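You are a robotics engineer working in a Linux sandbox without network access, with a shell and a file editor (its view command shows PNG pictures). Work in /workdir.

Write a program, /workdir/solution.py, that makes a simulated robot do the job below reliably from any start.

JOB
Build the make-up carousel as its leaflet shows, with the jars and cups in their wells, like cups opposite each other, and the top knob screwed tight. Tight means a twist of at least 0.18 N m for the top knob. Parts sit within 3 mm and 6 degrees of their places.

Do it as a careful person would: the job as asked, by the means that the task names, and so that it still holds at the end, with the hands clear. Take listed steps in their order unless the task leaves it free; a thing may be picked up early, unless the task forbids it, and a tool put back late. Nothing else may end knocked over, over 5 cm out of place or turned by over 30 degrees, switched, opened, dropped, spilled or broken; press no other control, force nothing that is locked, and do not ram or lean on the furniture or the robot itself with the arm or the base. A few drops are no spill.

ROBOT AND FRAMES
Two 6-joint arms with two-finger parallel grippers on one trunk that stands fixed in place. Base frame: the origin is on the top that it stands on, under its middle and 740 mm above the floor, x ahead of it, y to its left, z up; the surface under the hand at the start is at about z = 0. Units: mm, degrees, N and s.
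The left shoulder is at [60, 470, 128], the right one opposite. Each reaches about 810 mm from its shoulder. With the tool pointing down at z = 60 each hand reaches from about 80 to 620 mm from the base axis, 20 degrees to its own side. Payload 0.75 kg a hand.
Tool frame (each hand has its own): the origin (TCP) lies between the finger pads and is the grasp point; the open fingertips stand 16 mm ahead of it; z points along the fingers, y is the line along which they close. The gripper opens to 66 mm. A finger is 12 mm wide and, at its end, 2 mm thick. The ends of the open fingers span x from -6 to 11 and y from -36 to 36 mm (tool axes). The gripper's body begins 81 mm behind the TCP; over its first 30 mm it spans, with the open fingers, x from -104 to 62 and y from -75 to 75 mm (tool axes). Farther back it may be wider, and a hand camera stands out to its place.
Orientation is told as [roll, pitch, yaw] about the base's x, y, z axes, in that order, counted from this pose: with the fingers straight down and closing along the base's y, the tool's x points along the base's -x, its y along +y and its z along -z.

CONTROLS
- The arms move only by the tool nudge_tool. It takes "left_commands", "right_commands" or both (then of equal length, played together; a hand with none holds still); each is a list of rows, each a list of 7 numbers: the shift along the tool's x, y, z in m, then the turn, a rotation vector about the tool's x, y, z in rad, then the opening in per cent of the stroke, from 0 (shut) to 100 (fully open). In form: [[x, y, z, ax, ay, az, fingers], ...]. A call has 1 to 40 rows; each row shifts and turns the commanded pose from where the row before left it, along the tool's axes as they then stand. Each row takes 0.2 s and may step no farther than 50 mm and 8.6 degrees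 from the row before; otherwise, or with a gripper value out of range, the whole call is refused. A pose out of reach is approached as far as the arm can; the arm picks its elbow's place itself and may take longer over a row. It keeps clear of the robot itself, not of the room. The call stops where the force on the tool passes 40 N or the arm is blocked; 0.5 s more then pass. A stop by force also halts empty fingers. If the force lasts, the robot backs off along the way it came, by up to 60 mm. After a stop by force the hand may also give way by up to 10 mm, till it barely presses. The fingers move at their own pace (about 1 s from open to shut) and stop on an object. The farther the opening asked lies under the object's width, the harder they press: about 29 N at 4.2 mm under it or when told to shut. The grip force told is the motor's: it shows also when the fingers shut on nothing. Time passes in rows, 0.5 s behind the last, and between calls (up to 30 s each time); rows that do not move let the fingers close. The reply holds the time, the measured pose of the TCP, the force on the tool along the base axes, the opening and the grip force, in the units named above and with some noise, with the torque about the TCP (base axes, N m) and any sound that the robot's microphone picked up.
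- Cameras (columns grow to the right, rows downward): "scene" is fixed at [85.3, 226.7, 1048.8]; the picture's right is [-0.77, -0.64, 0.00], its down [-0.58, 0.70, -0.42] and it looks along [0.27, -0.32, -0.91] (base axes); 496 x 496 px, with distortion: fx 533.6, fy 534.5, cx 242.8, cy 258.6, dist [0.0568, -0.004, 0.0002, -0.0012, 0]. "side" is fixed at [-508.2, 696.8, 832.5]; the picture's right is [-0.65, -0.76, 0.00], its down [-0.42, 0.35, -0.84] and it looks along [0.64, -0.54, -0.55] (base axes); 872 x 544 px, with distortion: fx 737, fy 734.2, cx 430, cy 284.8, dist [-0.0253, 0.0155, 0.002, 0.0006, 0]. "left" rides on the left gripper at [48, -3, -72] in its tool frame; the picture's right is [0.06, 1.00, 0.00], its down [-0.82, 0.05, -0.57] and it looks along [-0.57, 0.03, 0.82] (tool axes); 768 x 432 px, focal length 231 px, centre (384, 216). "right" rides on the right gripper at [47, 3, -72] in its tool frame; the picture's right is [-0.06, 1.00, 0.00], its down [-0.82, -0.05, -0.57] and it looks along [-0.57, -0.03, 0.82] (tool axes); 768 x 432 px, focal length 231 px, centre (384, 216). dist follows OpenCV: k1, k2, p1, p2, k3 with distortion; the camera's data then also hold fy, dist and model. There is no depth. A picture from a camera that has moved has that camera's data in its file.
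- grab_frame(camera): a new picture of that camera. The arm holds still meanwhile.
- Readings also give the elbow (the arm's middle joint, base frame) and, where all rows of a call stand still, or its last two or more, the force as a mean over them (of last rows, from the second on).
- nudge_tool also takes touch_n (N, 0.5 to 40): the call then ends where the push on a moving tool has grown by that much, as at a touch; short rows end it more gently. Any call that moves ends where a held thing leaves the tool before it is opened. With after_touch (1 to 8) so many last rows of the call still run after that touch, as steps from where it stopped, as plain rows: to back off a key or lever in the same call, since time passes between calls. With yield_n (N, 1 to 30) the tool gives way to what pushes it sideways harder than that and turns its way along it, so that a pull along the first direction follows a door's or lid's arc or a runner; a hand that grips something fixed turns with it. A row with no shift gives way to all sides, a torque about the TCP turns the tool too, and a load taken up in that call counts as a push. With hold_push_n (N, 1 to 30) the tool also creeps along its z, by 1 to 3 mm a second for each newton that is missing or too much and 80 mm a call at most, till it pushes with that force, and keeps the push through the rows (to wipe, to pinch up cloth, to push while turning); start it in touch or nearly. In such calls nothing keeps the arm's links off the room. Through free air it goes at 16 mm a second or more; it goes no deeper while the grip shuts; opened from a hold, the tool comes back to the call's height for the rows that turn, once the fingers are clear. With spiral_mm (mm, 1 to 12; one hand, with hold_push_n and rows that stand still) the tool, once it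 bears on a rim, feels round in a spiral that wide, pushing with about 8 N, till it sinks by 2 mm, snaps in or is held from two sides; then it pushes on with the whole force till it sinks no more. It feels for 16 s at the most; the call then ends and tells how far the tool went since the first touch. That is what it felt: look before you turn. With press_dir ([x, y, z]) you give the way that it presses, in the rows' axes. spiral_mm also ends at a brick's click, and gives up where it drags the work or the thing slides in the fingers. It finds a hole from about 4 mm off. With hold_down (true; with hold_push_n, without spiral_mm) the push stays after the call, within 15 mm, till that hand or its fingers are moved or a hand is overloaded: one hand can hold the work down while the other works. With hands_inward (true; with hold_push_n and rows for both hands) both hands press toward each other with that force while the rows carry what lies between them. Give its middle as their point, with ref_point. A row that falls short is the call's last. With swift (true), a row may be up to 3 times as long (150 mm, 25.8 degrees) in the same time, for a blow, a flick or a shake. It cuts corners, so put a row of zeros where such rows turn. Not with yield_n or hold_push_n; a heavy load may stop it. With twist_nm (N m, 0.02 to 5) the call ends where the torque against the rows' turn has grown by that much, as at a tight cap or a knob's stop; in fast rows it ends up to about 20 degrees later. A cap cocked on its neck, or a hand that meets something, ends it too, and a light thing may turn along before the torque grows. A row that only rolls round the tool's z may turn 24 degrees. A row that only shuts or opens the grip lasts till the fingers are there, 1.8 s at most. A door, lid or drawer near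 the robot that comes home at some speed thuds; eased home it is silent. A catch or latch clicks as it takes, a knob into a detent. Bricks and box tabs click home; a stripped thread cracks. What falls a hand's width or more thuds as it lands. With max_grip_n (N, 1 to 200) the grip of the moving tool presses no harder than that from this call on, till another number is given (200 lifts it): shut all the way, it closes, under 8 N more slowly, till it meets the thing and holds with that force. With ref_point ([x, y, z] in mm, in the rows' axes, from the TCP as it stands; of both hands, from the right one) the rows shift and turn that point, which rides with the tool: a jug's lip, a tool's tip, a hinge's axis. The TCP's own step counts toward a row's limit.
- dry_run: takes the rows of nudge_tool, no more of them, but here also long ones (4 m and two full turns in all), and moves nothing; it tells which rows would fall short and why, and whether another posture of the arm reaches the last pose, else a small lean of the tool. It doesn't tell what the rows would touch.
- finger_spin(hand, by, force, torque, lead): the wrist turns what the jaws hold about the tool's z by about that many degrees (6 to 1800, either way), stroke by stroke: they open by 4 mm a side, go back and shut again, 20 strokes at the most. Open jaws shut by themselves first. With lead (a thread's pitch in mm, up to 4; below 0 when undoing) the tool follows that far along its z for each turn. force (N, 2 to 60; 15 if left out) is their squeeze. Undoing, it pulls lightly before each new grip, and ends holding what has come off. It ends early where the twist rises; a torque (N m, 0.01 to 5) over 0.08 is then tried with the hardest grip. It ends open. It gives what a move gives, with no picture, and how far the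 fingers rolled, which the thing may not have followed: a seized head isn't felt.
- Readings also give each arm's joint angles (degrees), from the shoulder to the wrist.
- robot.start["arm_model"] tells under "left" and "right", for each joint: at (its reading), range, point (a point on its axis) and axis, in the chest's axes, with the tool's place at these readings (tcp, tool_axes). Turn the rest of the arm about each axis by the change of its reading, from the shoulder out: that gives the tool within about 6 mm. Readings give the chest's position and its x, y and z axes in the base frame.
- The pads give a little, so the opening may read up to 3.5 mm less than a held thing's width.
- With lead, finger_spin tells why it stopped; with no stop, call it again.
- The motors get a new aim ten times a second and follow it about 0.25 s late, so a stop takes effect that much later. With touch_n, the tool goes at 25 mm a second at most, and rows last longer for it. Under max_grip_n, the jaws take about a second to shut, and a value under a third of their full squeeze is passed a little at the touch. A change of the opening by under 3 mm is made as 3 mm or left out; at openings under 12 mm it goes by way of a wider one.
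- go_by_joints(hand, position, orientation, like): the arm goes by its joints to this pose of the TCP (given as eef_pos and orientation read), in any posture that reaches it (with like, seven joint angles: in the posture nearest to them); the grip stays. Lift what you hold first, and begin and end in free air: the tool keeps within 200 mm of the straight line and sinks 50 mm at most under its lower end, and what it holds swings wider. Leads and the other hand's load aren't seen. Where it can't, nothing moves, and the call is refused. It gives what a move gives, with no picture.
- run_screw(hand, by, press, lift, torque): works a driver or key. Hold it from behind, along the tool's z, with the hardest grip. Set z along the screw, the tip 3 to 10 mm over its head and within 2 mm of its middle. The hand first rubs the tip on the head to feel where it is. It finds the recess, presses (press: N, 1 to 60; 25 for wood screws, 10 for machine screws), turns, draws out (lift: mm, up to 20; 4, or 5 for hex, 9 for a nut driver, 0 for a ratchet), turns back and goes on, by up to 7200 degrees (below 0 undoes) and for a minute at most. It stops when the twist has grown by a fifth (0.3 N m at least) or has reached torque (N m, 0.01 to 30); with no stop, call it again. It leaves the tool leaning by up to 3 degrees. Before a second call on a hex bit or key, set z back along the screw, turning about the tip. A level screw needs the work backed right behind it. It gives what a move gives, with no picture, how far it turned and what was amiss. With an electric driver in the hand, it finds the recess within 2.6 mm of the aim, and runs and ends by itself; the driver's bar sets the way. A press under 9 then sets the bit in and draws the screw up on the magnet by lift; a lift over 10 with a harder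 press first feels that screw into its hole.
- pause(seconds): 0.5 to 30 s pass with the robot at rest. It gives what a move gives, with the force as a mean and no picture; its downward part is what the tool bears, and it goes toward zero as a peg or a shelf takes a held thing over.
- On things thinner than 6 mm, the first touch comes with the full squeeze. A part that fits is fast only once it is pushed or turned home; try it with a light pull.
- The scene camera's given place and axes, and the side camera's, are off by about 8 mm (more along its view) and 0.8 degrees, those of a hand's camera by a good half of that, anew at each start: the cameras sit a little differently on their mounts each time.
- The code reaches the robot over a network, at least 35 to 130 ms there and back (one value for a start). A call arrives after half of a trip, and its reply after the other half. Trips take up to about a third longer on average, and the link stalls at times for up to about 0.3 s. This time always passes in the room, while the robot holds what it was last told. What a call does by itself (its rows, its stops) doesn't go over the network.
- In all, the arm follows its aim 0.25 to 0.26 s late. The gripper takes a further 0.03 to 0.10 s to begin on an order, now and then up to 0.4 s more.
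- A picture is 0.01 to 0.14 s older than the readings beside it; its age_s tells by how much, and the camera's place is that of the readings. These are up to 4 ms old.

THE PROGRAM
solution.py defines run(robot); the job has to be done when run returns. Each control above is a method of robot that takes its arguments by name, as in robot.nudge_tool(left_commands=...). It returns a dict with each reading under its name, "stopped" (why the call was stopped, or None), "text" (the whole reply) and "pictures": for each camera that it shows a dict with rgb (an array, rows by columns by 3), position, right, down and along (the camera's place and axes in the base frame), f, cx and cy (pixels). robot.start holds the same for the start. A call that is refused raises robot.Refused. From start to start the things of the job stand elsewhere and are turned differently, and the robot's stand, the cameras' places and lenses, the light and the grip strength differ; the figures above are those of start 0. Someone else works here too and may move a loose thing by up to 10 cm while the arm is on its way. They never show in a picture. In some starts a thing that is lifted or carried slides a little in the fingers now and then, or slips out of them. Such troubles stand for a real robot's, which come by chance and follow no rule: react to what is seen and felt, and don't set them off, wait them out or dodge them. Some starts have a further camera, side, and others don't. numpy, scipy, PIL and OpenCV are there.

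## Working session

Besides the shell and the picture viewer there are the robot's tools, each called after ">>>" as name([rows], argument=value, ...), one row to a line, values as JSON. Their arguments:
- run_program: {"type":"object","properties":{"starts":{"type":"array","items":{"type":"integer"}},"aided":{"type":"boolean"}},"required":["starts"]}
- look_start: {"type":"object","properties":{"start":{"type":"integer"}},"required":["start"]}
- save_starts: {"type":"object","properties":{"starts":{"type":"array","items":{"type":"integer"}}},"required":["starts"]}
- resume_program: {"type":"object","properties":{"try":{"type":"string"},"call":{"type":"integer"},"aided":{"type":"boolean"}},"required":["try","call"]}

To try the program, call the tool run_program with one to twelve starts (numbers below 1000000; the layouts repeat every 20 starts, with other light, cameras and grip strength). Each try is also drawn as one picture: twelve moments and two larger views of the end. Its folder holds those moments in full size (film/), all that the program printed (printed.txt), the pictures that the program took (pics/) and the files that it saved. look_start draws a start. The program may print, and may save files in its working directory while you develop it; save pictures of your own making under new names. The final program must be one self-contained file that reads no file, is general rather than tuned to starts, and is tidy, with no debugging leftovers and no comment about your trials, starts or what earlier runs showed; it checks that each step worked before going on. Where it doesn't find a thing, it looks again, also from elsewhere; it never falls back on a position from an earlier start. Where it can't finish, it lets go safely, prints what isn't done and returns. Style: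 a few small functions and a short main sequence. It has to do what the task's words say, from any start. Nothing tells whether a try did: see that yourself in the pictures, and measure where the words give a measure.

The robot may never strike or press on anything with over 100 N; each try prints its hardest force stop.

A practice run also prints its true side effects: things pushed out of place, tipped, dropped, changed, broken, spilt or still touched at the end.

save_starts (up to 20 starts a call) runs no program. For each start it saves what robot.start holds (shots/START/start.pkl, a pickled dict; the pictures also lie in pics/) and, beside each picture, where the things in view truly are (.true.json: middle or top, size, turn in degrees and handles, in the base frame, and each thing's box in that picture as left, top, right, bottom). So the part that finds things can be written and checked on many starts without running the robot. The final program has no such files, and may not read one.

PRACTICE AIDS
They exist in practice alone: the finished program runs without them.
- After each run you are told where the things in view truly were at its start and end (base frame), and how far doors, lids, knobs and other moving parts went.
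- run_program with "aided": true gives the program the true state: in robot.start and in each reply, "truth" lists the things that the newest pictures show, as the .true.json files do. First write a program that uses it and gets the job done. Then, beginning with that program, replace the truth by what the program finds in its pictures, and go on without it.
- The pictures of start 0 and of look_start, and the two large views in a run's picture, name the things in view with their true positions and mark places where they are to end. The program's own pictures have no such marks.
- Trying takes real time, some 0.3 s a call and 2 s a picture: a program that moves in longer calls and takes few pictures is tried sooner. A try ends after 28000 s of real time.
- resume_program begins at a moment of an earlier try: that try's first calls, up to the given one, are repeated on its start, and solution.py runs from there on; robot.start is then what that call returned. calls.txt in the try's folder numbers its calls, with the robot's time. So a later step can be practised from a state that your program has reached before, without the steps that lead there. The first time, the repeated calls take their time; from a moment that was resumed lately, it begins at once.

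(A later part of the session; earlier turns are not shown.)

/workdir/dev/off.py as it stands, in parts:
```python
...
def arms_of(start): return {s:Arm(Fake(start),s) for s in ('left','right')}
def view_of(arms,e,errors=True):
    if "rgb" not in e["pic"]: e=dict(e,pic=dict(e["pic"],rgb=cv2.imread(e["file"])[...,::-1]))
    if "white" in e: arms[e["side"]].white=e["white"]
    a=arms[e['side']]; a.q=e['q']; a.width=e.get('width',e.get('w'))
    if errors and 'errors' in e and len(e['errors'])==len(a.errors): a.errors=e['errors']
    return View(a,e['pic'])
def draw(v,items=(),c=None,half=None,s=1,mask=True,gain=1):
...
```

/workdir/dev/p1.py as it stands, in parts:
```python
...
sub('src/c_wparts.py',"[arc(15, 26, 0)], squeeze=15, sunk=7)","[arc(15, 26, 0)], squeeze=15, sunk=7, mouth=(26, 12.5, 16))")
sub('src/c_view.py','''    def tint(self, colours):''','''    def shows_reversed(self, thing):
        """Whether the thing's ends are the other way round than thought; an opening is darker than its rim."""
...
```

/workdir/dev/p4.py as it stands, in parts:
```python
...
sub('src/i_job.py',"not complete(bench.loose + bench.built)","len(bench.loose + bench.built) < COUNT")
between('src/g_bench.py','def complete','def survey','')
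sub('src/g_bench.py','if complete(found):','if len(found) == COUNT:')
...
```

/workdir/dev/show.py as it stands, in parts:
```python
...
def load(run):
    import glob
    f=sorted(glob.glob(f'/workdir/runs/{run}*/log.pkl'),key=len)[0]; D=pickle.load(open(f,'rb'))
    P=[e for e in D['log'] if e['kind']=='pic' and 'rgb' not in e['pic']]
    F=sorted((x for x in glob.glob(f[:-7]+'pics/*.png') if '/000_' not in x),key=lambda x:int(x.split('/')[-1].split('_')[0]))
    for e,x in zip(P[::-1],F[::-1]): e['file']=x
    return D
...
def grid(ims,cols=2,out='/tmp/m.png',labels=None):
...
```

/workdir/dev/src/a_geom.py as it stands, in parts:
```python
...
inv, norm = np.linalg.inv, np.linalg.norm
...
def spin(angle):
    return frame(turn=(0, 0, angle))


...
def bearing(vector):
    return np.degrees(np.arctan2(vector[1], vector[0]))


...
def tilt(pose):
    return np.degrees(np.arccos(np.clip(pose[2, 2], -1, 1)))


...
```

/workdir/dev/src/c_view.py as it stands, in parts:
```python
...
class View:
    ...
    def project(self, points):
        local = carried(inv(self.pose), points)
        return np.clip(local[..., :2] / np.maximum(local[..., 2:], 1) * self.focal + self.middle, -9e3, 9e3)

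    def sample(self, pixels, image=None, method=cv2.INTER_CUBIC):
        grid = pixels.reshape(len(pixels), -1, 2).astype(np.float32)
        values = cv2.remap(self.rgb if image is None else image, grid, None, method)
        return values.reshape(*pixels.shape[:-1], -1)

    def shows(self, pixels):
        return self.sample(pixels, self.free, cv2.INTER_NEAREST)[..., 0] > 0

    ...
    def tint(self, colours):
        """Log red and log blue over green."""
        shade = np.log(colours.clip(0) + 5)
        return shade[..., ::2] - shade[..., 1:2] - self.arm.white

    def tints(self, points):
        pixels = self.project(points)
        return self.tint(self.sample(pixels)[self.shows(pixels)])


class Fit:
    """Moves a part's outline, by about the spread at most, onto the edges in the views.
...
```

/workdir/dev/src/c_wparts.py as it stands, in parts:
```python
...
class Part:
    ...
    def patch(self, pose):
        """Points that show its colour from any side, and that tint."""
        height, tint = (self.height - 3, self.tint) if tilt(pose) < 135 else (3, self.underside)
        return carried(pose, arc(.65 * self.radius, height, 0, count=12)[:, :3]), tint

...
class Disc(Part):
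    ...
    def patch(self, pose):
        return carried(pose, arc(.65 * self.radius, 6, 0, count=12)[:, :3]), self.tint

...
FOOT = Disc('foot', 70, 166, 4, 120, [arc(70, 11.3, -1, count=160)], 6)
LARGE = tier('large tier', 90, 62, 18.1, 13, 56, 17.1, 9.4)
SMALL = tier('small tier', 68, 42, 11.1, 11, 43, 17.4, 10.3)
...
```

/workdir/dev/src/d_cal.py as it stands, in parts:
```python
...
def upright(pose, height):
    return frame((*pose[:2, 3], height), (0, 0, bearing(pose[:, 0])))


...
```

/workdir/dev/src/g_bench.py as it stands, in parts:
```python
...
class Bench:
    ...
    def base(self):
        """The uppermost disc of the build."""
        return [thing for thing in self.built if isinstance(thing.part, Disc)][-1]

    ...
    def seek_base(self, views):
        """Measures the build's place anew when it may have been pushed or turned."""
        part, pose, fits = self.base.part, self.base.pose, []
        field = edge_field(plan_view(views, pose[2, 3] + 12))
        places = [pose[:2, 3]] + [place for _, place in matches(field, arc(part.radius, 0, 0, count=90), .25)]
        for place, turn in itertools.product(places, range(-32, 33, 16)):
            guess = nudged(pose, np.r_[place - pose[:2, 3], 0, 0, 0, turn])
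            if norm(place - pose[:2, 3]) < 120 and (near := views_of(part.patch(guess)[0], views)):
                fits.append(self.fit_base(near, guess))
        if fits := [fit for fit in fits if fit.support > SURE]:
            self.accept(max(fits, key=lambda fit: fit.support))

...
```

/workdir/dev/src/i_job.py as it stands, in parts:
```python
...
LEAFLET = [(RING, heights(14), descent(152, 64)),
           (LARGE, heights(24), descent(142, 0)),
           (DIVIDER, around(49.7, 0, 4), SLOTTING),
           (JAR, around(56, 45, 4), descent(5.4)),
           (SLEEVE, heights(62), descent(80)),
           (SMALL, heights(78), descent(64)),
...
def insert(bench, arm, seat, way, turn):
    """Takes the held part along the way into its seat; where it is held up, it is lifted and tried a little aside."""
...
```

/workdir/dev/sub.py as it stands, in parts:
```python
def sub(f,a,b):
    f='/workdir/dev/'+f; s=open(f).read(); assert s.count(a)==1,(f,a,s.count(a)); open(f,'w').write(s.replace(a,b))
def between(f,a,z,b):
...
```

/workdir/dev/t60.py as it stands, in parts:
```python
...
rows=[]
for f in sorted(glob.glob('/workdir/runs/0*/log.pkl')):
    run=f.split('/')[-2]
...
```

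```bash
cd /workdir/dev; cat sub.py; cat > /tmp/ed.py <<'E'
import sys; sys.path.insert(0,'/workdir/dev')
from sub import *
sub('src/c_view.py','''    def tints(self, points):
        pixels = self.project(points)
        return self.tint(self.sample(pixels)[self.shows(pixels)])
''','''    def colours(self, points):
        pixels = self.project(points)
        return self.sample(pixels)[self.shows(pixels)]

    def tints(self, points):
        return self.tint(self.colours(points))
''')
sub('src/g_bench.py','range(-32, 33, 16)','range(-45, 45, 15)')
E
python3 /tmp/ed.py; cat > t61.py <<'E'
"""load search on the single top pictures taken at turns"""
import sys,glob,os
from t40 import *
def lum(views,points): return np.median(np.vstack([v.colours(points) for v in views]))
for f in sorted(glob.glob('/workdir/runs/0*/log.pkl')):
    run=f.split('/')[-2]
    if not any(run.startswith(a) for a in sys.argv[1:]): continue
    D=load(run); A=arms_of(D['start'])
    E=[e for e in D['log'] if e['kind']=='pic' and e['tag']=='turn' and e['fits']]
    for e in E[-1:]:
        c=[c for c in D['check'] if c['call']<=e['call']][-1]; n=len(c['built'])-3
        V=[view_of(A,e)]; base=upright(e['fits'][-1]['pose'],[p for k,p in c['built'] if k=='large tier'][0][2,3]); t=time.time()
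        white=lum(V,LARGE.patch(base)[0]); out=[]
        for part,seats,_ in LEAFLET[2:4]:
            fits=[Fit(V,part,base@spin(turn)@seats[0],[3,3,1.5,3,3,4],(6,4,3,2,1.5)) for turn in range(0,360,6)]; kept=[]
            for r in sorted(fits,key=lambda r:-r.support):
                if r.support>.45 and r.seen>.5 and all(norm((r.pose-k.pose)[:2,3])>20 for k in kept):
                    kept.append(r); patch,tint=part.patch(r.pose); loc=inv(base)@r.pose
                    out.append('%s %4d s%.2f t%.2f L%.2f z%.1f/%.0f'%(part.name[:3],bearing(loc[:,3]),r.support,norm(np.median(V[0].tints(patch),0)-tint),lum(V,patch)/white,loc[2,3]-4,tilt(r.pose)))
        print(run,'load',n,'%.1fs'%(time.time()-t),'|',' | '.join(out),flush=True)
E
(timeout 500 python3 t61.py 037 > /tmp/a.txt 2>&1 &) ; timeout 500 python3 t61.py 042 > /tmp/b.txt 2>&1; sleep 3; cat /tmp/a.txt /tmp/b.txt
```

```text
def sub(f,a,b):
    f='/workdir/dev/'+f; s=open(f).read(); assert s.count(a)==1,(f,a,s.count(a)); open(f,'w').write(s.replace(a,b))
def between(f,a,z,b):
    f='/workdir/dev/'+f; s=open(f).read(); assert s.count(a)==1,(f,a,s.count(a)); i=s.index(a); j=s.index(z,i+1) if z else len(s); open(f,'w').write(s[:i]+b+s[j:])
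037_start112 load 7 0.7s | div   89 s0.95 t0.10 L0.74 z0.2/1 | div  -90 s0.83 t0.15 L0.84 z-0.5/1 | div    0 s0.64 t0.02 L1.10 z0.1/1 | pow -132 s0.86 t0.04 L0.38 z0.2/4 | pow  132 s0.82 t0.03 L0.76 z-1.0/4 | pow   40 s0.78 t0.07 L1.05 z0.7/2 | pow  -44 s0.73 t0.05 L0.37 z-1.1/2 | pow  -99 s0.51 t0.04 L1.38 z0.1/1
037_start113 load 6 0.7s | div  -90 s0.88 t0.13 L0.58 z1.0/1 | div   90 s0.84 t0.14 L0.79 z-0.3/1 | div -179 s0.71 t0.01 L0.95 z0.1/0 | div    0 s0.66 t0.07 L1.02 z-0.9/5 | div -124 s0.56 t0.35 L0.67 z-0.2/0 | div   61 s0.52 t0.35 L0.75 z0.0/1 | div  156 s0.50 t0.34 L0.73 z-0.1/2 | div  -36 s0.49 t0.35 L0.44 z0.2/3 | div  -67 s0.46 t0.34 L0.68 z0.4/2 | pow  -45 s0.92 t0.04 L0.44 z-0.6/1 | pow -135 s0.91 t0.07 L0.85 z0.5/2 | pow   46 s0.86 t0.03 L0.58 z-0.6/3 | pow  138 s0.72 t0.06 L1.02 z0.5/4 | pow   13 s0.55 t0.03 L0.91 z0.7/0 | pow -160 s0.53 t0.06 L0.65 z0.0/1 | pow   72 s0.48 t0.04 L1.28 z-0.2/1 | pow  -19 s0.47 t0.04 L0.73 z0.0/2 | pow  166 s0.46 t0.06 L0.95 z-0.1/1 | pow  103 s0.46 t0.04 L1.25 z-0.2/3
037_start114 load 7 0.7s | div  179 s0.98 t0.02 L1.04 z0.1/1 | div  -90 s0.82 t0.14 L0.72 z0.6/1 | div   90 s0.74 t0.12 L0.93 z0.1/1 | div -156 s0.63 t0.31 L0.52 z0.0/0 | div -123 s0.58 t0.35 L0.43 z0.1/2 | div    3 s0.55 t0.20 L1.44 z-0.4/3 | div  155 s0.50 t0.29 L0.57 z-0.1/1 | div  -62 s0.47 t0.36 L1.33 z-0.1/1 | div   60 s0.46 t0.33 L0.83 z-0.1/1 | pow   43 s0.92 t0.06 L0.60 z-0.8/3 | pow  -51 s0.77 t0.04 L1.97 z0.2/5 | pow  132 s0.73 t0.09 L0.44 z-1.1/3 | pow -134 s0.67 t0.10 L0.42 z0.1/1 | pow -168 s0.56 t0.09 L0.77 z-0.1/1 | pow   12 s0.54 t0.03 L1.39 z-0.5/1 | pow   82 s0.53 t0.17 L1.05 z-0.1/2
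037_start115 load 6 0.7s | div    0 s0.94 t0.19 L1.58 z1.0/2 | div   88 s0.86 t0.15 L1.63 z0.3/1 | div -179 s0.70 t0.09 L1.32 z0.2/2 | div  139 s0.51 t0.36 L1.98 z0.2/3 | div  -83 s0.50 t0.22 L0.73 z0.1/0 | div -145 s0.47 t0.33 L0.89 z0.2/2 | pow   44 s0.96 t0.04 L2.25 z0.9/1 | pow  -45 s0.82 t0.06 L0.45 z-1.1/0 | pow  131 s0.76 t0.06 L2.14 z-0.4/5
037_start116 load 7 0.7s | div   -1 s0.88 t0.10 L0.78 z0.8/1 | div -179 s0.83 t0.18 L0.87 z0.3/1 | div  -90 s0.74 t0.03 L1.02 z0.1/0 | div   89 s0.62 t0.14 L1.72 z-0.5/2 | div  145 s0.61 t0.29 L0.53 z0.2/2 | div  -35 s0.50 t0.35 L0.87 z0.1/1 | div  119 s0.47 t0.33 L0.62 z0.2/2 | pow  137 s0.90 t0.06 L0.40 z0.2/4 | pow   41 s0.83 t0.03 L0.81 z-0.4/4 | pow  -45 s0.81 t0.08 L1.01 z0.7/1 | pow -136 s0.78 t0.07 L0.39 z-1.0/3 | pow  104 s0.63 t0.05 L0.99 z0.4/1 | pow   75 s0.54 t0.04 L1.64 z-0.2/2 | pow  171 s0.52 t0.05 L1.22 z0.4/1
037_start117 load 7 0.7s | div    0 s0.92 t0.08 L1.15 z0.5/0 | div   89 s0.88 t0.13 L1.07 z0.8/1 | div  -89 s0.74 t0.17 L1.28 z-0.6/3 | div  173 s0.73 t0.31 L2.58 z0.3/2 | div -114 s0.53 t0.32 L1.25 z0.2/2 | div -141 s0.53 t0.34 L1.17 z0.1/2 | div   61 s0.51 t0.33 L0.63 z0.1/1 | div  119 s0.50 t0.36 L2.53 z-0.1/1 | div  -28 s0.47 t0.33 L0.82 z-0.4/1 | div  -55 s0.46 t0.37 L0.63 z-0.2/0 | div   24 s0.45 t0.31 L0.75 z-0.0/0 | pow  -45 s0.90 t0.13 L0.59 z-0.0/1 | pow -134 s0.82 t0.04 L0.77 z0.1/1 | pow  131 s0.76 t0.04 L3.05 z-0.5/6 | pow   44 s0.75 t0.14 L0.58 z0.2/0 | pow -157 s0.53 t0.04 L2.13 z0.2/2 | pow -101 s0.51 t0.06 L1.28 z0.1/2 | pow  159 s0.50 t0.05 L2.81 z-0.3/2 | pow   98 s0.49 t0.05 L1.59 z-0.2/1
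037_start118 load 7 0.6s | div    0 s0.95 t0.09 L1.91 z-0.1/0 | div  -89 s0.88 t0.21 L1.37 z0.7/1 | div   90 s0.82 t0.14 L0.93 z0.4/1 | div -178 s0.59 t0.14 L0.90 z-0.6/5 | div -144 s0.52 t0.35 L0.45 z0.2/3 | div   66 s0.51 t0.36 L1.14 z-0.1/1 | div -113 s0.46 t0.35 L0.85 z-0.1/2 | pow -134 s0.93 t0.08 L0.43 z-0.9/1 | pow   46 s0.87 t0.08 L0.53 z-1.8/4 | pow  -47 s0.86 t0.05 L2.65 z-1.9/3 | pow  131 s0.77 t0.08 L0.85 z-1.1/4 | pow  166 s0.58 t0.03 L0.55 z1.0/2 | pow -167 s0.47 t0.07 L0.76 z-0.3/1
037_start119 load 7 0.6s | div  -90 s0.89 t0.17 L1.79 z0.2/1 | div   -3 s0.84 t0.15 L1.34 z0.4/4 | div -179 s0.83 t0.21 L1.68 z-0.1/1 | div   91 s0.65 t0.14 L0.91 z0.2/2 | div  -47 s0.53 t0.37 L2.13 z0.1/1 | div   41 s0.51 t0.34 L1.04 z0.2/2 | pow  133 s0.92 t0.15 L0.48 z-1.3/2 | pow -134 s0.86 t0.04 L2.85 z-1.5/2 | pow  -50 s0.77 t0.05 L2.38 z-0.1/4 | pow   44 s0.73 t0.13 L0.48 z-0.8/1 | pow   70 s0.48 t0.02 L0.69 z0.5/2
037_start120 load 3 0.6s | div  -89 s0.94 t0.17 L0.92 z0.4/1 | div   89 s0.88 t0.16 L0.89 z-0.1/0 | div    0 s0.65 t0.23 L1.14 z-0.1/0 | div  125 s0.52 t0.37 L0.70 z0.1/3 | div -125 s0.51 t0.36 L0.74 z-0.1/1 | div   65 s0.50 t0.36 L0.92 z-0.0/1 | div  -49 s0.45 t0.39 L1.16 z0.0/2 | pow  -43 s0.90 t0.04 L1.24 z0.1/2 | pow   39 s0.76 t0.04 L1.13 z-0.2/1 | pow  131 s0.73 t0.05 L0.75 z-1.0/3 | pow -130 s0.67 t0.06 L0.78 z0.2/5 | pow   12 s0.52 t0.03 L1.09 z-0.2/1 | pow  106 s0.49 t0.06 L0.51 z-0.1/1
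037_start121 load 7 0.6s | div   90 s0.88 t0.17 L1.01 z0.4/0 | div  -89 s0.79 t0.14 L0.98 z-0.3/1 | div    0 s0.72 t0.26 L1.37 z-0.0/0 | div  179 s0.56 t0.03 L0.68 z-0.4/3 | div -112 s0.55 t0.28 L0.29 z0.1/1 | div  154 s0.54 t0.33 L0.39 z-0.1/2 | div -150 s0.47 t0.34 L0.51 z0.2/2 | pow  134 s0.79 t0.05 L0.26 z-1.1/3 | pow   46 s0.76 t0.03 L0.85 z-1.9/3 | pow  -41 s0.72 t0.04 L1.41 z0.3/3 | pow -137 s0.70 t0.04 L0.26 z-0.1/4
037_start122 load 7 0.7s | div    0 s0.91 t0.06 L1.27 z0.4/0 | div   88 s0.88 t0.15 L1.02 z0.3/1 | div  -90 s0.80 t0.13 L1.16 z-0.2/2 | div  119 s0.50 t0.35 L1.92 z0.2/1 | div -176 s0.48 t0.13 L2.09 z0.1/2 | pow  -45 s0.86 t0.08 L0.58 z-0.4/1 | pow -134 s0.74 t0.05 L0.81 z-0.7/0 | pow  131 s0.73 t0.04 L2.53 z-0.3/5 | pow   45 s0.71 t0.10 L0.58 z0.9/1 | pow -168 s0.51 t0.03 L2.04 z0.8/3 | pow -100 s0.49 t0.21 L1.20 z-0.1/1
037_start123 load 7 0.7s | div -179 s0.86 t0.18 L1.47 z0.7/1 | div  -90 s0.84 t0.14 L1.74 z0.0/1 | div    0 s0.83 t0.14 L1.04 z0.0/1 | div   90 s0.75 t0.09 L1.06 z-0.3/4 | div  -29 s0.53 t0.35 L0.98 z-0.0/0 | div  156 s0.50 t0.36 L1.21 z-0.0/1 | div   35 s0.46 t0.33 L1.05 z0.2/3 | pow  133 s0.95 t0.01 L0.45 z-1.5/3 | pow -135 s0.83 t0.04 L2.28 z-1.6/2 | pow  -42 s0.83 t0.03 L0.53 z-1.9/4 | pow   65 s0.53 t0.14 L0.72 z0.1/1 | pow   10 s0.48 t0.25 L0.98 z0.1/2 | pow  101 s0.47 t0.11 L0.98 z0.1/2 | pow   39 s0.47 t0.11 L1.09 z0.1/0
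042_start124 load 7 0.7s | div  -90 s0.95 t0.18 L1.11 z0.4/0 | div    0 s0.93 t0.06 L1.50 z0.0/0 | div   89 s0.75 t0.14 L0.89 z-0.2/1 | div -179 s0.69 t0.14 L0.95 z-0.2/1 | div -144 s0.54 t0.36 L0.39 z0.1/2 | div  135 s0.46 t0.34 L0.81 z0.2/2 | div -114 s0.46 t0.35 L0.75 z-0.1/2 | pow   46 s0.99 t0.07 L0.46 z-1.6/5 | pow -136 s0.96 t0.09 L0.37 z-1.0/2 | pow  -46 s0.82 t0.05 L1.59 z-1.7/3 | pow  131 s0.78 t0.06 L0.87 z0.0/4 | pow  166 s0.60 t0.05 L0.48 z0.8/0 | pow  101 s0.50 t0.06 L0.79 z-0.1/4 | pow -167 s0.47 t0.07 L0.70 z-0.2/1
042_start125 load 7 0.7s | div   90 s0.93 t0.04 L1.14 z0.1/0 | div    0 s0.88 t0.16 L0.95 z-0.5/1 | div  -90 s0.79 t0.18 L2.16 z0.4/2 | div  179 s0.79 t0.14 L0.87 z0.8/2 | div  -26 s0.58 t0.27 L0.89 z-0.0/2 | div -122 s0.51 t0.37 L1.14 z0.0/1 | div  114 s0.49 t0.32 L0.84 z0.0/0 | div   62 s0.47 t0.31 L0.73 z0.1/1 | div  -64 s0.46 t0.36 L1.29 z0.2/2 | pow  -44 s0.95 t0.01 L0.61 z-0.5/0 | pow -137 s0.91 t0.03 L0.85 z-0.0/4 | pow   46 s0.83 t0.01 L0.43 z0.8/2 | pow  134 s0.77 t0.13 L0.94 z0.1/2 | pow  -10 s0.62 t0.04 L1.84 z-0.2/2 | pow  -77 s0.54 t0.06 L0.96 z1.0/1 | pow -103 s0.52 t0.04 L1.82 z0.2/1 | pow -169 s0.47 t0.04 L1.79 z0.6/3
042_start126 load 7 0.6s | div   90 s0.91 t0.17 L1.36 z0.7/1 | div  179 s0.84 t0.19 L1.42 z-0.1/2 | div  -90 s0.80 t0.18 L1.20 z-0.9/2 | div    0 s0.78 t0.05 L0.76 z-0.7/6 | div  -60 s0.58 t0.32 L0.53 z-0.1/2 | div  -31 s0.53 t0.33 L0.90 z0.1/2 | div   41 s0.51 t0.34 L0.32 z0.1/2 | div -118 s0.49 t0.34 L1.17 z-0.2/1 | pow   44 s0.92 t0.04 L0.32 z-0.7/3 | pow  136 s0.85 t0.04 L1.89 z-0.7/1 | pow -136 s0.83 t0.03 L0.47 z-0.3/3 | pow  -44 s0.76 t0.04 L0.30 z-0.9/1 | pow  -13 s0.54 t0.08 L0.62 z0.2/1 | pow  -78 s0.47 t0.09 L0.56 z0.3/1 | pow   12 s0.46 t0.13 L0.64 z-0.1/1
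042_start127 load 7 0.6s | div   90 s0.92 t0.11 L1.02 z0.2/0 | div -179 s0.85 t0.08 L0.89 z0.5/0 | div  -87 s0.68 t0.15 L1.45 z-0.4/3 | div    0 s0.67 t0.11 L0.92 z-0.1/1 | div  124 s0.53 t0.34 L1.07 z0.1/2 | div  -29 s0.49 t0.29 L0.70 z0.2/2 | div   53 s0.47 t0.35 L0.57 z-0.1/0 | pow   46 s0.94 t0.04 L0.61 z-0.4/2 | pow -135 s0.88 t0.02 L0.99 z-0.6/2 | pow  133 s0.83 t0.08 L1.17 z0.4/2 | pow  -43 s0.74 t0.05 L0.91 z-0.6/2 | pow  159 s0.59 t0.09 L0.68 z-0.4/1 | pow  -10 s0.56 t0.05 L1.14 z-0.1/2 | pow  -80 s0.54 t0.04 L2.00 z0.2/3 | pow -173 s0.46 t0.14 L1.02 z0.1/1
042_start128 load 7 0.6s | div   89 s0.94 t0.15 L1.40 z0.3/2 | div    0 s0.93 t0.24 L2.16 z-0.1/0 | div  -89 s0.92 t0.15 L1.06 z-0.8/1 | div  178 s0.70 t0.13 L0.91 z-0.7/6 | div -138 s0.58 t0.35 L0.40 z0.2/2 | div  -64 s0.58 t0.35 L1.42 z0.4/2 | div  143 s0.54 t0.33 L0.87 z0.1/1 | div -113 s0.48 t0.31 L0.53 z0.0/1 | pow   46 s0.99 t0.02 L0.75 z-0.7/2 | pow -134 s0.91 t0.03 L0.38 z-0.5/1 | pow  -46 s0.83 t0.02 L0.85 z-1.8/3 | pow  132 s0.77 t0.09 L0.84 z-1.0/5 | pow -166 s0.62 t0.08 L0.57 z0.7/1 | pow  169 s0.61 t0.08 L0.79 z-0.1/2 | pow -106 s0.47 t0.09 L0.60 z0.1/1 | pow   14 s0.47 t0.04 L1.96 z-0.0/1 | pow   78 s0.46 t0.06 L1.63 z-0.1/1
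042_start129 load 7 0.6s | div -179 s1.00 t0.07 L0.91 z0.1/0 | div  -90 s0.96 t0.12 L1.02 z-0.4/0 | div   90 s0.82 t0.14 L0.83 z-0.5/1 | div    0 s0.68 t0.32 L1.16 z0.1/2 | div   35 s0.56 t0.35 L0.57 z0.3/3 | div   61 s0.53 t0.34 L0.89 z-0.1/2 | div  152 s0.52 t0.33 L0.77 z0.5/3 | div  -49 s0.50 t0.36 L1.04 z0.0/1 | div -137 s0.48 t0.34 L1.07 z0.5/3 | pow   45 s0.99 t0.02 L0.53 z-0.2/0 | pow  -45 s0.90 t0.02 L0.98 z-0.0/3 | pow -139 s0.86 t0.09 L1.14 z0.2/1 | pow  133 s0.82 t0.04 L0.45 z-0.8/2 | pow   -8 s0.67 t0.06 L1.88 z0.0/2 | pow  -74 s0.50 t0.05 L2.11 z0.1/1 | pow   80 s0.47 t0.06 L1.36 z0.4/2
042_start130 load 7 0.6s | div  178 s0.97 t0.16 L1.72 z-0.0/2 | div   90 s0.89 t0.13 L1.42 z0.0/1 | div  -90 s0.78 t0.13 L1.30 z0.2/1 | div   -1 s0.68 t0.32 L0.87 z0.2/1 | div  -30 s0.53 t0.38 L0.53 z0.1/3 | div -155 s0.49 t0.37 L1.27 z0.0/1 | div   56 s0.45 t0.36 L0.45 z-0.1/0 | pow   45 s0.91 t0.07 L0.36 z-0.7/0 | pow  139 s0.88 t0.03 L1.97 z0.5/1 | pow  -44 s0.87 t0.07 L0.35 z-0.8/0 | pow -132 s0.85 t0.06 L0.56 z-0.6/5
042_start131 load 7 0.6s | div  -89 s0.89 t0.19 L1.12 z0.7/1 | div    0 s0.88 t0.11 L1.50 z0.0/0 | div   89 s0.75 t0.12 L0.85 z-0.0/1 | div -179 s0.66 t0.30 L0.92 z-0.5/3 | div  -25 s0.53 t0.36 L1.31 z0.0/1 | div  132 s0.53 t0.35 L0.73 z0.1/2 | div -118 s0.51 t0.34 L0.68 z-0.1/2 | pow   46 s0.95 t0.07 L0.42 z-1.1/4 | pow -135 s0.94 t0.07 L0.34 z-0.5/1 | pow  -47 s0.83 t0.03 L1.72 z-1.7/4 | pow  131 s0.83 t0.08 L0.73 z-0.2/4 | pow  161 s0.64 t0.06 L0.43 z0.3/3 | pow -105 s0.51 t0.05 L1.15 z-0.1/3 | pow -166 s0.47 t0.07 L0.65 z-0.3/2
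042_start132 load 7 0.6s | div -179 s0.94 t0.08 L0.90 z0.2/1 | div   90 s0.85 t0.13 L1.01 z0.8/1 | div  -87 s0.82 t0.10 L1.35 z-0.3/2 | div    1 s0.77 t0.18 L0.97 z0.2/3 | div  120 s0.55 t0.34 L0.86 z0.0/0 | div   34 s0.54 t0.36 L0.70 z0.0/1 | div -152 s0.53 t0.35 L1.03 z0.1/2 | div  150 s0.50 t0.32 L0.62 z0.0/0 | div  -24 s0.49 t0.30 L0.59 z0.2/2 | div   61 s0.47 t0.33 L0.68 z-0.3/2 | div -123 s0.46 t0.38 L1.31 z-0.0/3 | pow   45 s0.96 t0.05 L0.62 z-0.2/1 | pow -134 s0.83 t0.03 L0.95 z-0.6/1 | pow  -45 s0.83 t0.01 L0.77 z-0.5/1 | pow  132 s0.77 t0.07 L1.14 z0.4/2 | pow  -12 s0.61 t0.06 L1.04 z-0.3/3 | pow  157 s0.56 t0.08 L0.66 z-0.2/0 | pow  -80 s0.55 t0.04 L2.03 z0.4/1
042_start133 load 7 0.6s | div    0 s0.96 t0.15 L1.70 z-0.1/0 | div  -89 s0.88 t0.17 L1.20 z1.0/1 | div   89 s0.68 t0.12 L0.93 z-0.1/0 | div  179 s0.64 t0.10 L0.72 z-0.5/5 | div  134 s0.54 t0.34 L0.82 z0.2/2 | div -118 s0.51 t0.32 L0.57 z-0.1/1 | div   55 s0.47 t0.36 L0.69 z-0.2/0 | div   28 s0.45 t0.36 L1.07 z-0.1/0 | pow -134 s0.92 t0.01 L0.35 z-0.6/1 | pow   46 s0.86 t0.02 L0.45 z-0.7/4 | pow  130 s0.82 t0.10 L0.79 z-0.5/4 | pow  -47 s0.79 t0.03 L1.73 z-1.9/3 | pow  164 s0.67 t0.11 L0.44 z1.2/2 | pow -168 s0.56 t0.12 L0.66 z-0.8/2 | pow   99 s0.53 t0.13 L0.74 z0.1/2
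042_start134 load 7 0.6s | div    0 s0.91 t0.06 L0.98 z-0.1/1 | div   90 s0.91 t0.14 L0.98 z0.6/1 | div  -88 s0.75 t0.17 L1.63 z-0.4/2 | div  179 s0.74 t0.11 L1.11 z-0.1/2 | div  119 s0.64 t0.34 L0.75 z-0.0/1 | div  -52 s0.58 t0.36 L1.41 z-0.0/0 | div  153 s0.58 t0.37 L1.15 z0.1/1 | div   28 s0.55 t0.35 L0.61 z0.0/1 | div -112 s0.54 t0.36 L2.07 z0.3/2 | div   64 s0.46 t0.34 L0.76 z-0.0/2 | pow  134 s0.83 t0.05 L0.51 z-1.3/1 | pow   45 s0.83 t0.03 L0.46 z-0.6/0 | pow -136 s0.76 t0.01 L0.90 z-0.3/3 | pow  -40 s0.74 t0.05 L1.74 z0.3/4 | pow    7 s0.55 t0.10 L0.75 z0.1/2 | pow  166 s0.55 t0.06 L1.08 z0.2/2 | pow -173 s0.53 t0.09 L1.28 z0.2/1 | pow   95 s0.50 t0.11 L0.99 z0.1/1 | pow  -98 s0.49 t0.09 L2.12 z-0.1/1
042_start135 load 7 0.6s | div  179 s0.94 t0.09 L1.19 z0.5/1 | div  -89 s0.92 t0.08 L1.12 z-0.0/1 | div   95 s0.85 t0.20 L0.74 z0.3/2 | div   -6 s0.74 t0.30 L2.35 z0.2/2 | div  -46 s0.51 t0.35 L2.32 z0.2/1 | div   70 s0.50 t0.34 L1.57 z0.2/2 | div  124 s0.49 t0.33 L0.60 z0.0/1 | div -155 s0.48 t0.32 L0.79 z0.0/0 | div  154 s0.47 t0.30 L0.76 z-0.2/1 | pow  134 s0.96 t0.04 L0.58 z-0.8/1 | pow -135 s0.86 t0.04 L0.54 z0.1/0 | pow   45 s0.86 t0.01 L0.89 z-0.2/0 | pow  -51 s0.72 t0.07 L2.24 z-0.7/0 | pow   74 s0.53 t0.06 L1.65 z-0.2/1 | pow   23 s0.51 t0.06 L2.19 z0.1/5 | pow -102 s0.46 t0.10 L0.79 z0.2/1
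```

```bash
cd /workdir/dev; cat > t62.py <<'E'
import sys,glob,os
from t40 import *
ims=[]
for run in ['042_start125','042_start127','042_start128','042_start132','037_start113','037_start117']:
    D=load(run); A=arms_of(D['start'])
    e=[e for e in D['log'] if e['kind']=='pic' and e['tag']=='turn' and e['fits']][-1]
    v=view_of(A,e); ims.append(draw(v,c=(384,125),half=(140,125),s=1.8,mask=False))
grid(ims,3)
E
python3 t62.py
```

```text
(no output)
```

View /tmp/m.png

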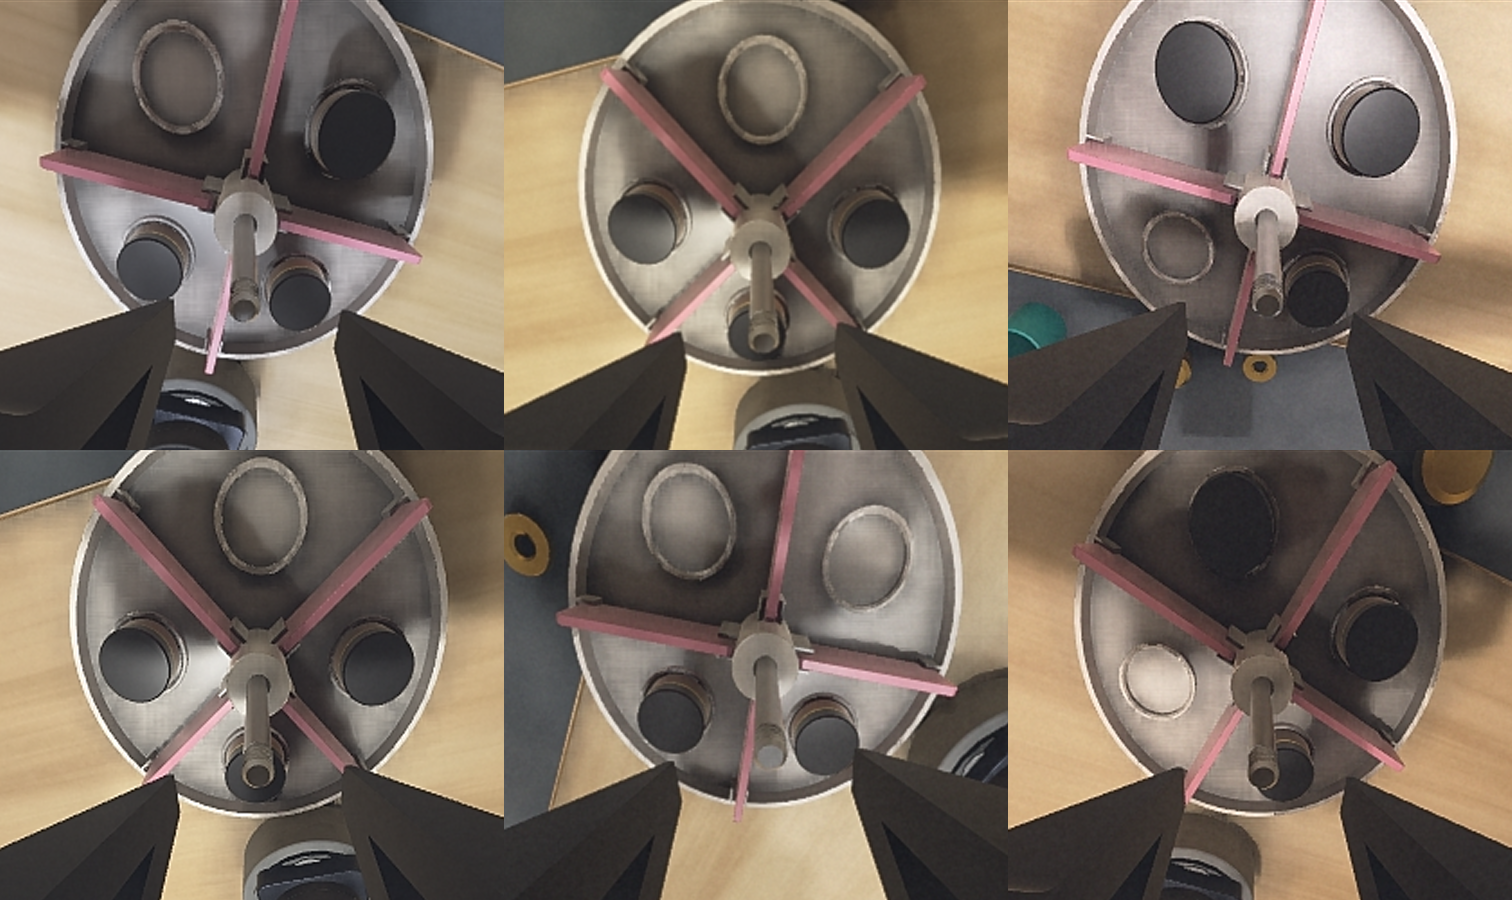

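```bash
cd /workdir/runs; for r in 040 041 042 043 044 045; do for d in ${r}_*; do echo $d $(stat -c %y $d/solution.py | cut -c12-19) $(stat -c %y $(ls -d $d/pics/* | head -1) | cut -c12-19) $(stat -c %y $d/printed.txt | cut -c12-19) $(wc -l < $d/calls.txt); done; done; df -h /workdir | tail -1
```

```text
040_start4 21:18:20 00:00:00 21:48:33 610
041_start100 21:56:16 00:00:00 23:37:34 1494
041_start102 21:56:27 00:00:00 23:22:39 1317
041_start107 21:56:31 00:00:00 22:51:12 878
041_start114 21:56:17 00:00:00 23:42:06 1603
041_start117 21:56:16 00:00:00 23:16:40 1238
041_start119 21:56:17 00:00:00 23:03:14 1168
042_start124 23:56:55 00:00:00 00:58:06 914
042_start125 23:57:08 00:00:00 01:01:07 960
042_start126 23:57:07 00:00:00 01:05:29 1016
042_start127 23:57:08 00:00:00 01:05:02 1007
042_start128 23:56:52 00:00:00 01:00:15 942
042_start129 23:56:42 00:00:00 00:59:31 920
042_start130 23:56:43 00:00:00 01:03:19 1017
042_start131 23:56:55 00:00:00 01:08:24 1016
042_start132 23:57:04 00:00:00 01:02:55 914
042_start133 23:56:42 00:00:00 01:00:56 907
042_start134 23:56:41 00:00:00 01:06:04 1030
042_start135 23:56:54 00:00:00 01:15:11 1238
043_start136 01:18:08 00:00:00 02:28:25 1029
043_start137 01:18:08 00:00:00 02:19:15 906
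043_start138 01:17:52 00:00:00 02:19:12 915
043_start139 01:17:36 00:00:00 02:27:25 966
043_start140 01:17:36 00:00:00 02:24:58 958
043_start141 01:17:35 00:00:00 02:24:10 953
043_start142 01:17:52 00:00:00 02:23:33 916
043_start143 01:17:36 00:00:00 02:22:38 983
043_start144 01:17:53 00:00:00 02:20:43 915
043_start145 01:17:53 00:00:00 02:22:38 966
043_start146 01:18:07 00:00:00 03:14:47 1759
043_start147 01:18:08 00:00:00 02:23:58 950
044_start145 03:18:15 00:00:00 03:35:34 430
045_start145 03:37:02 00:00:00 03:53:01 429
/dev/vda        252G   11G   71G  14% /
```

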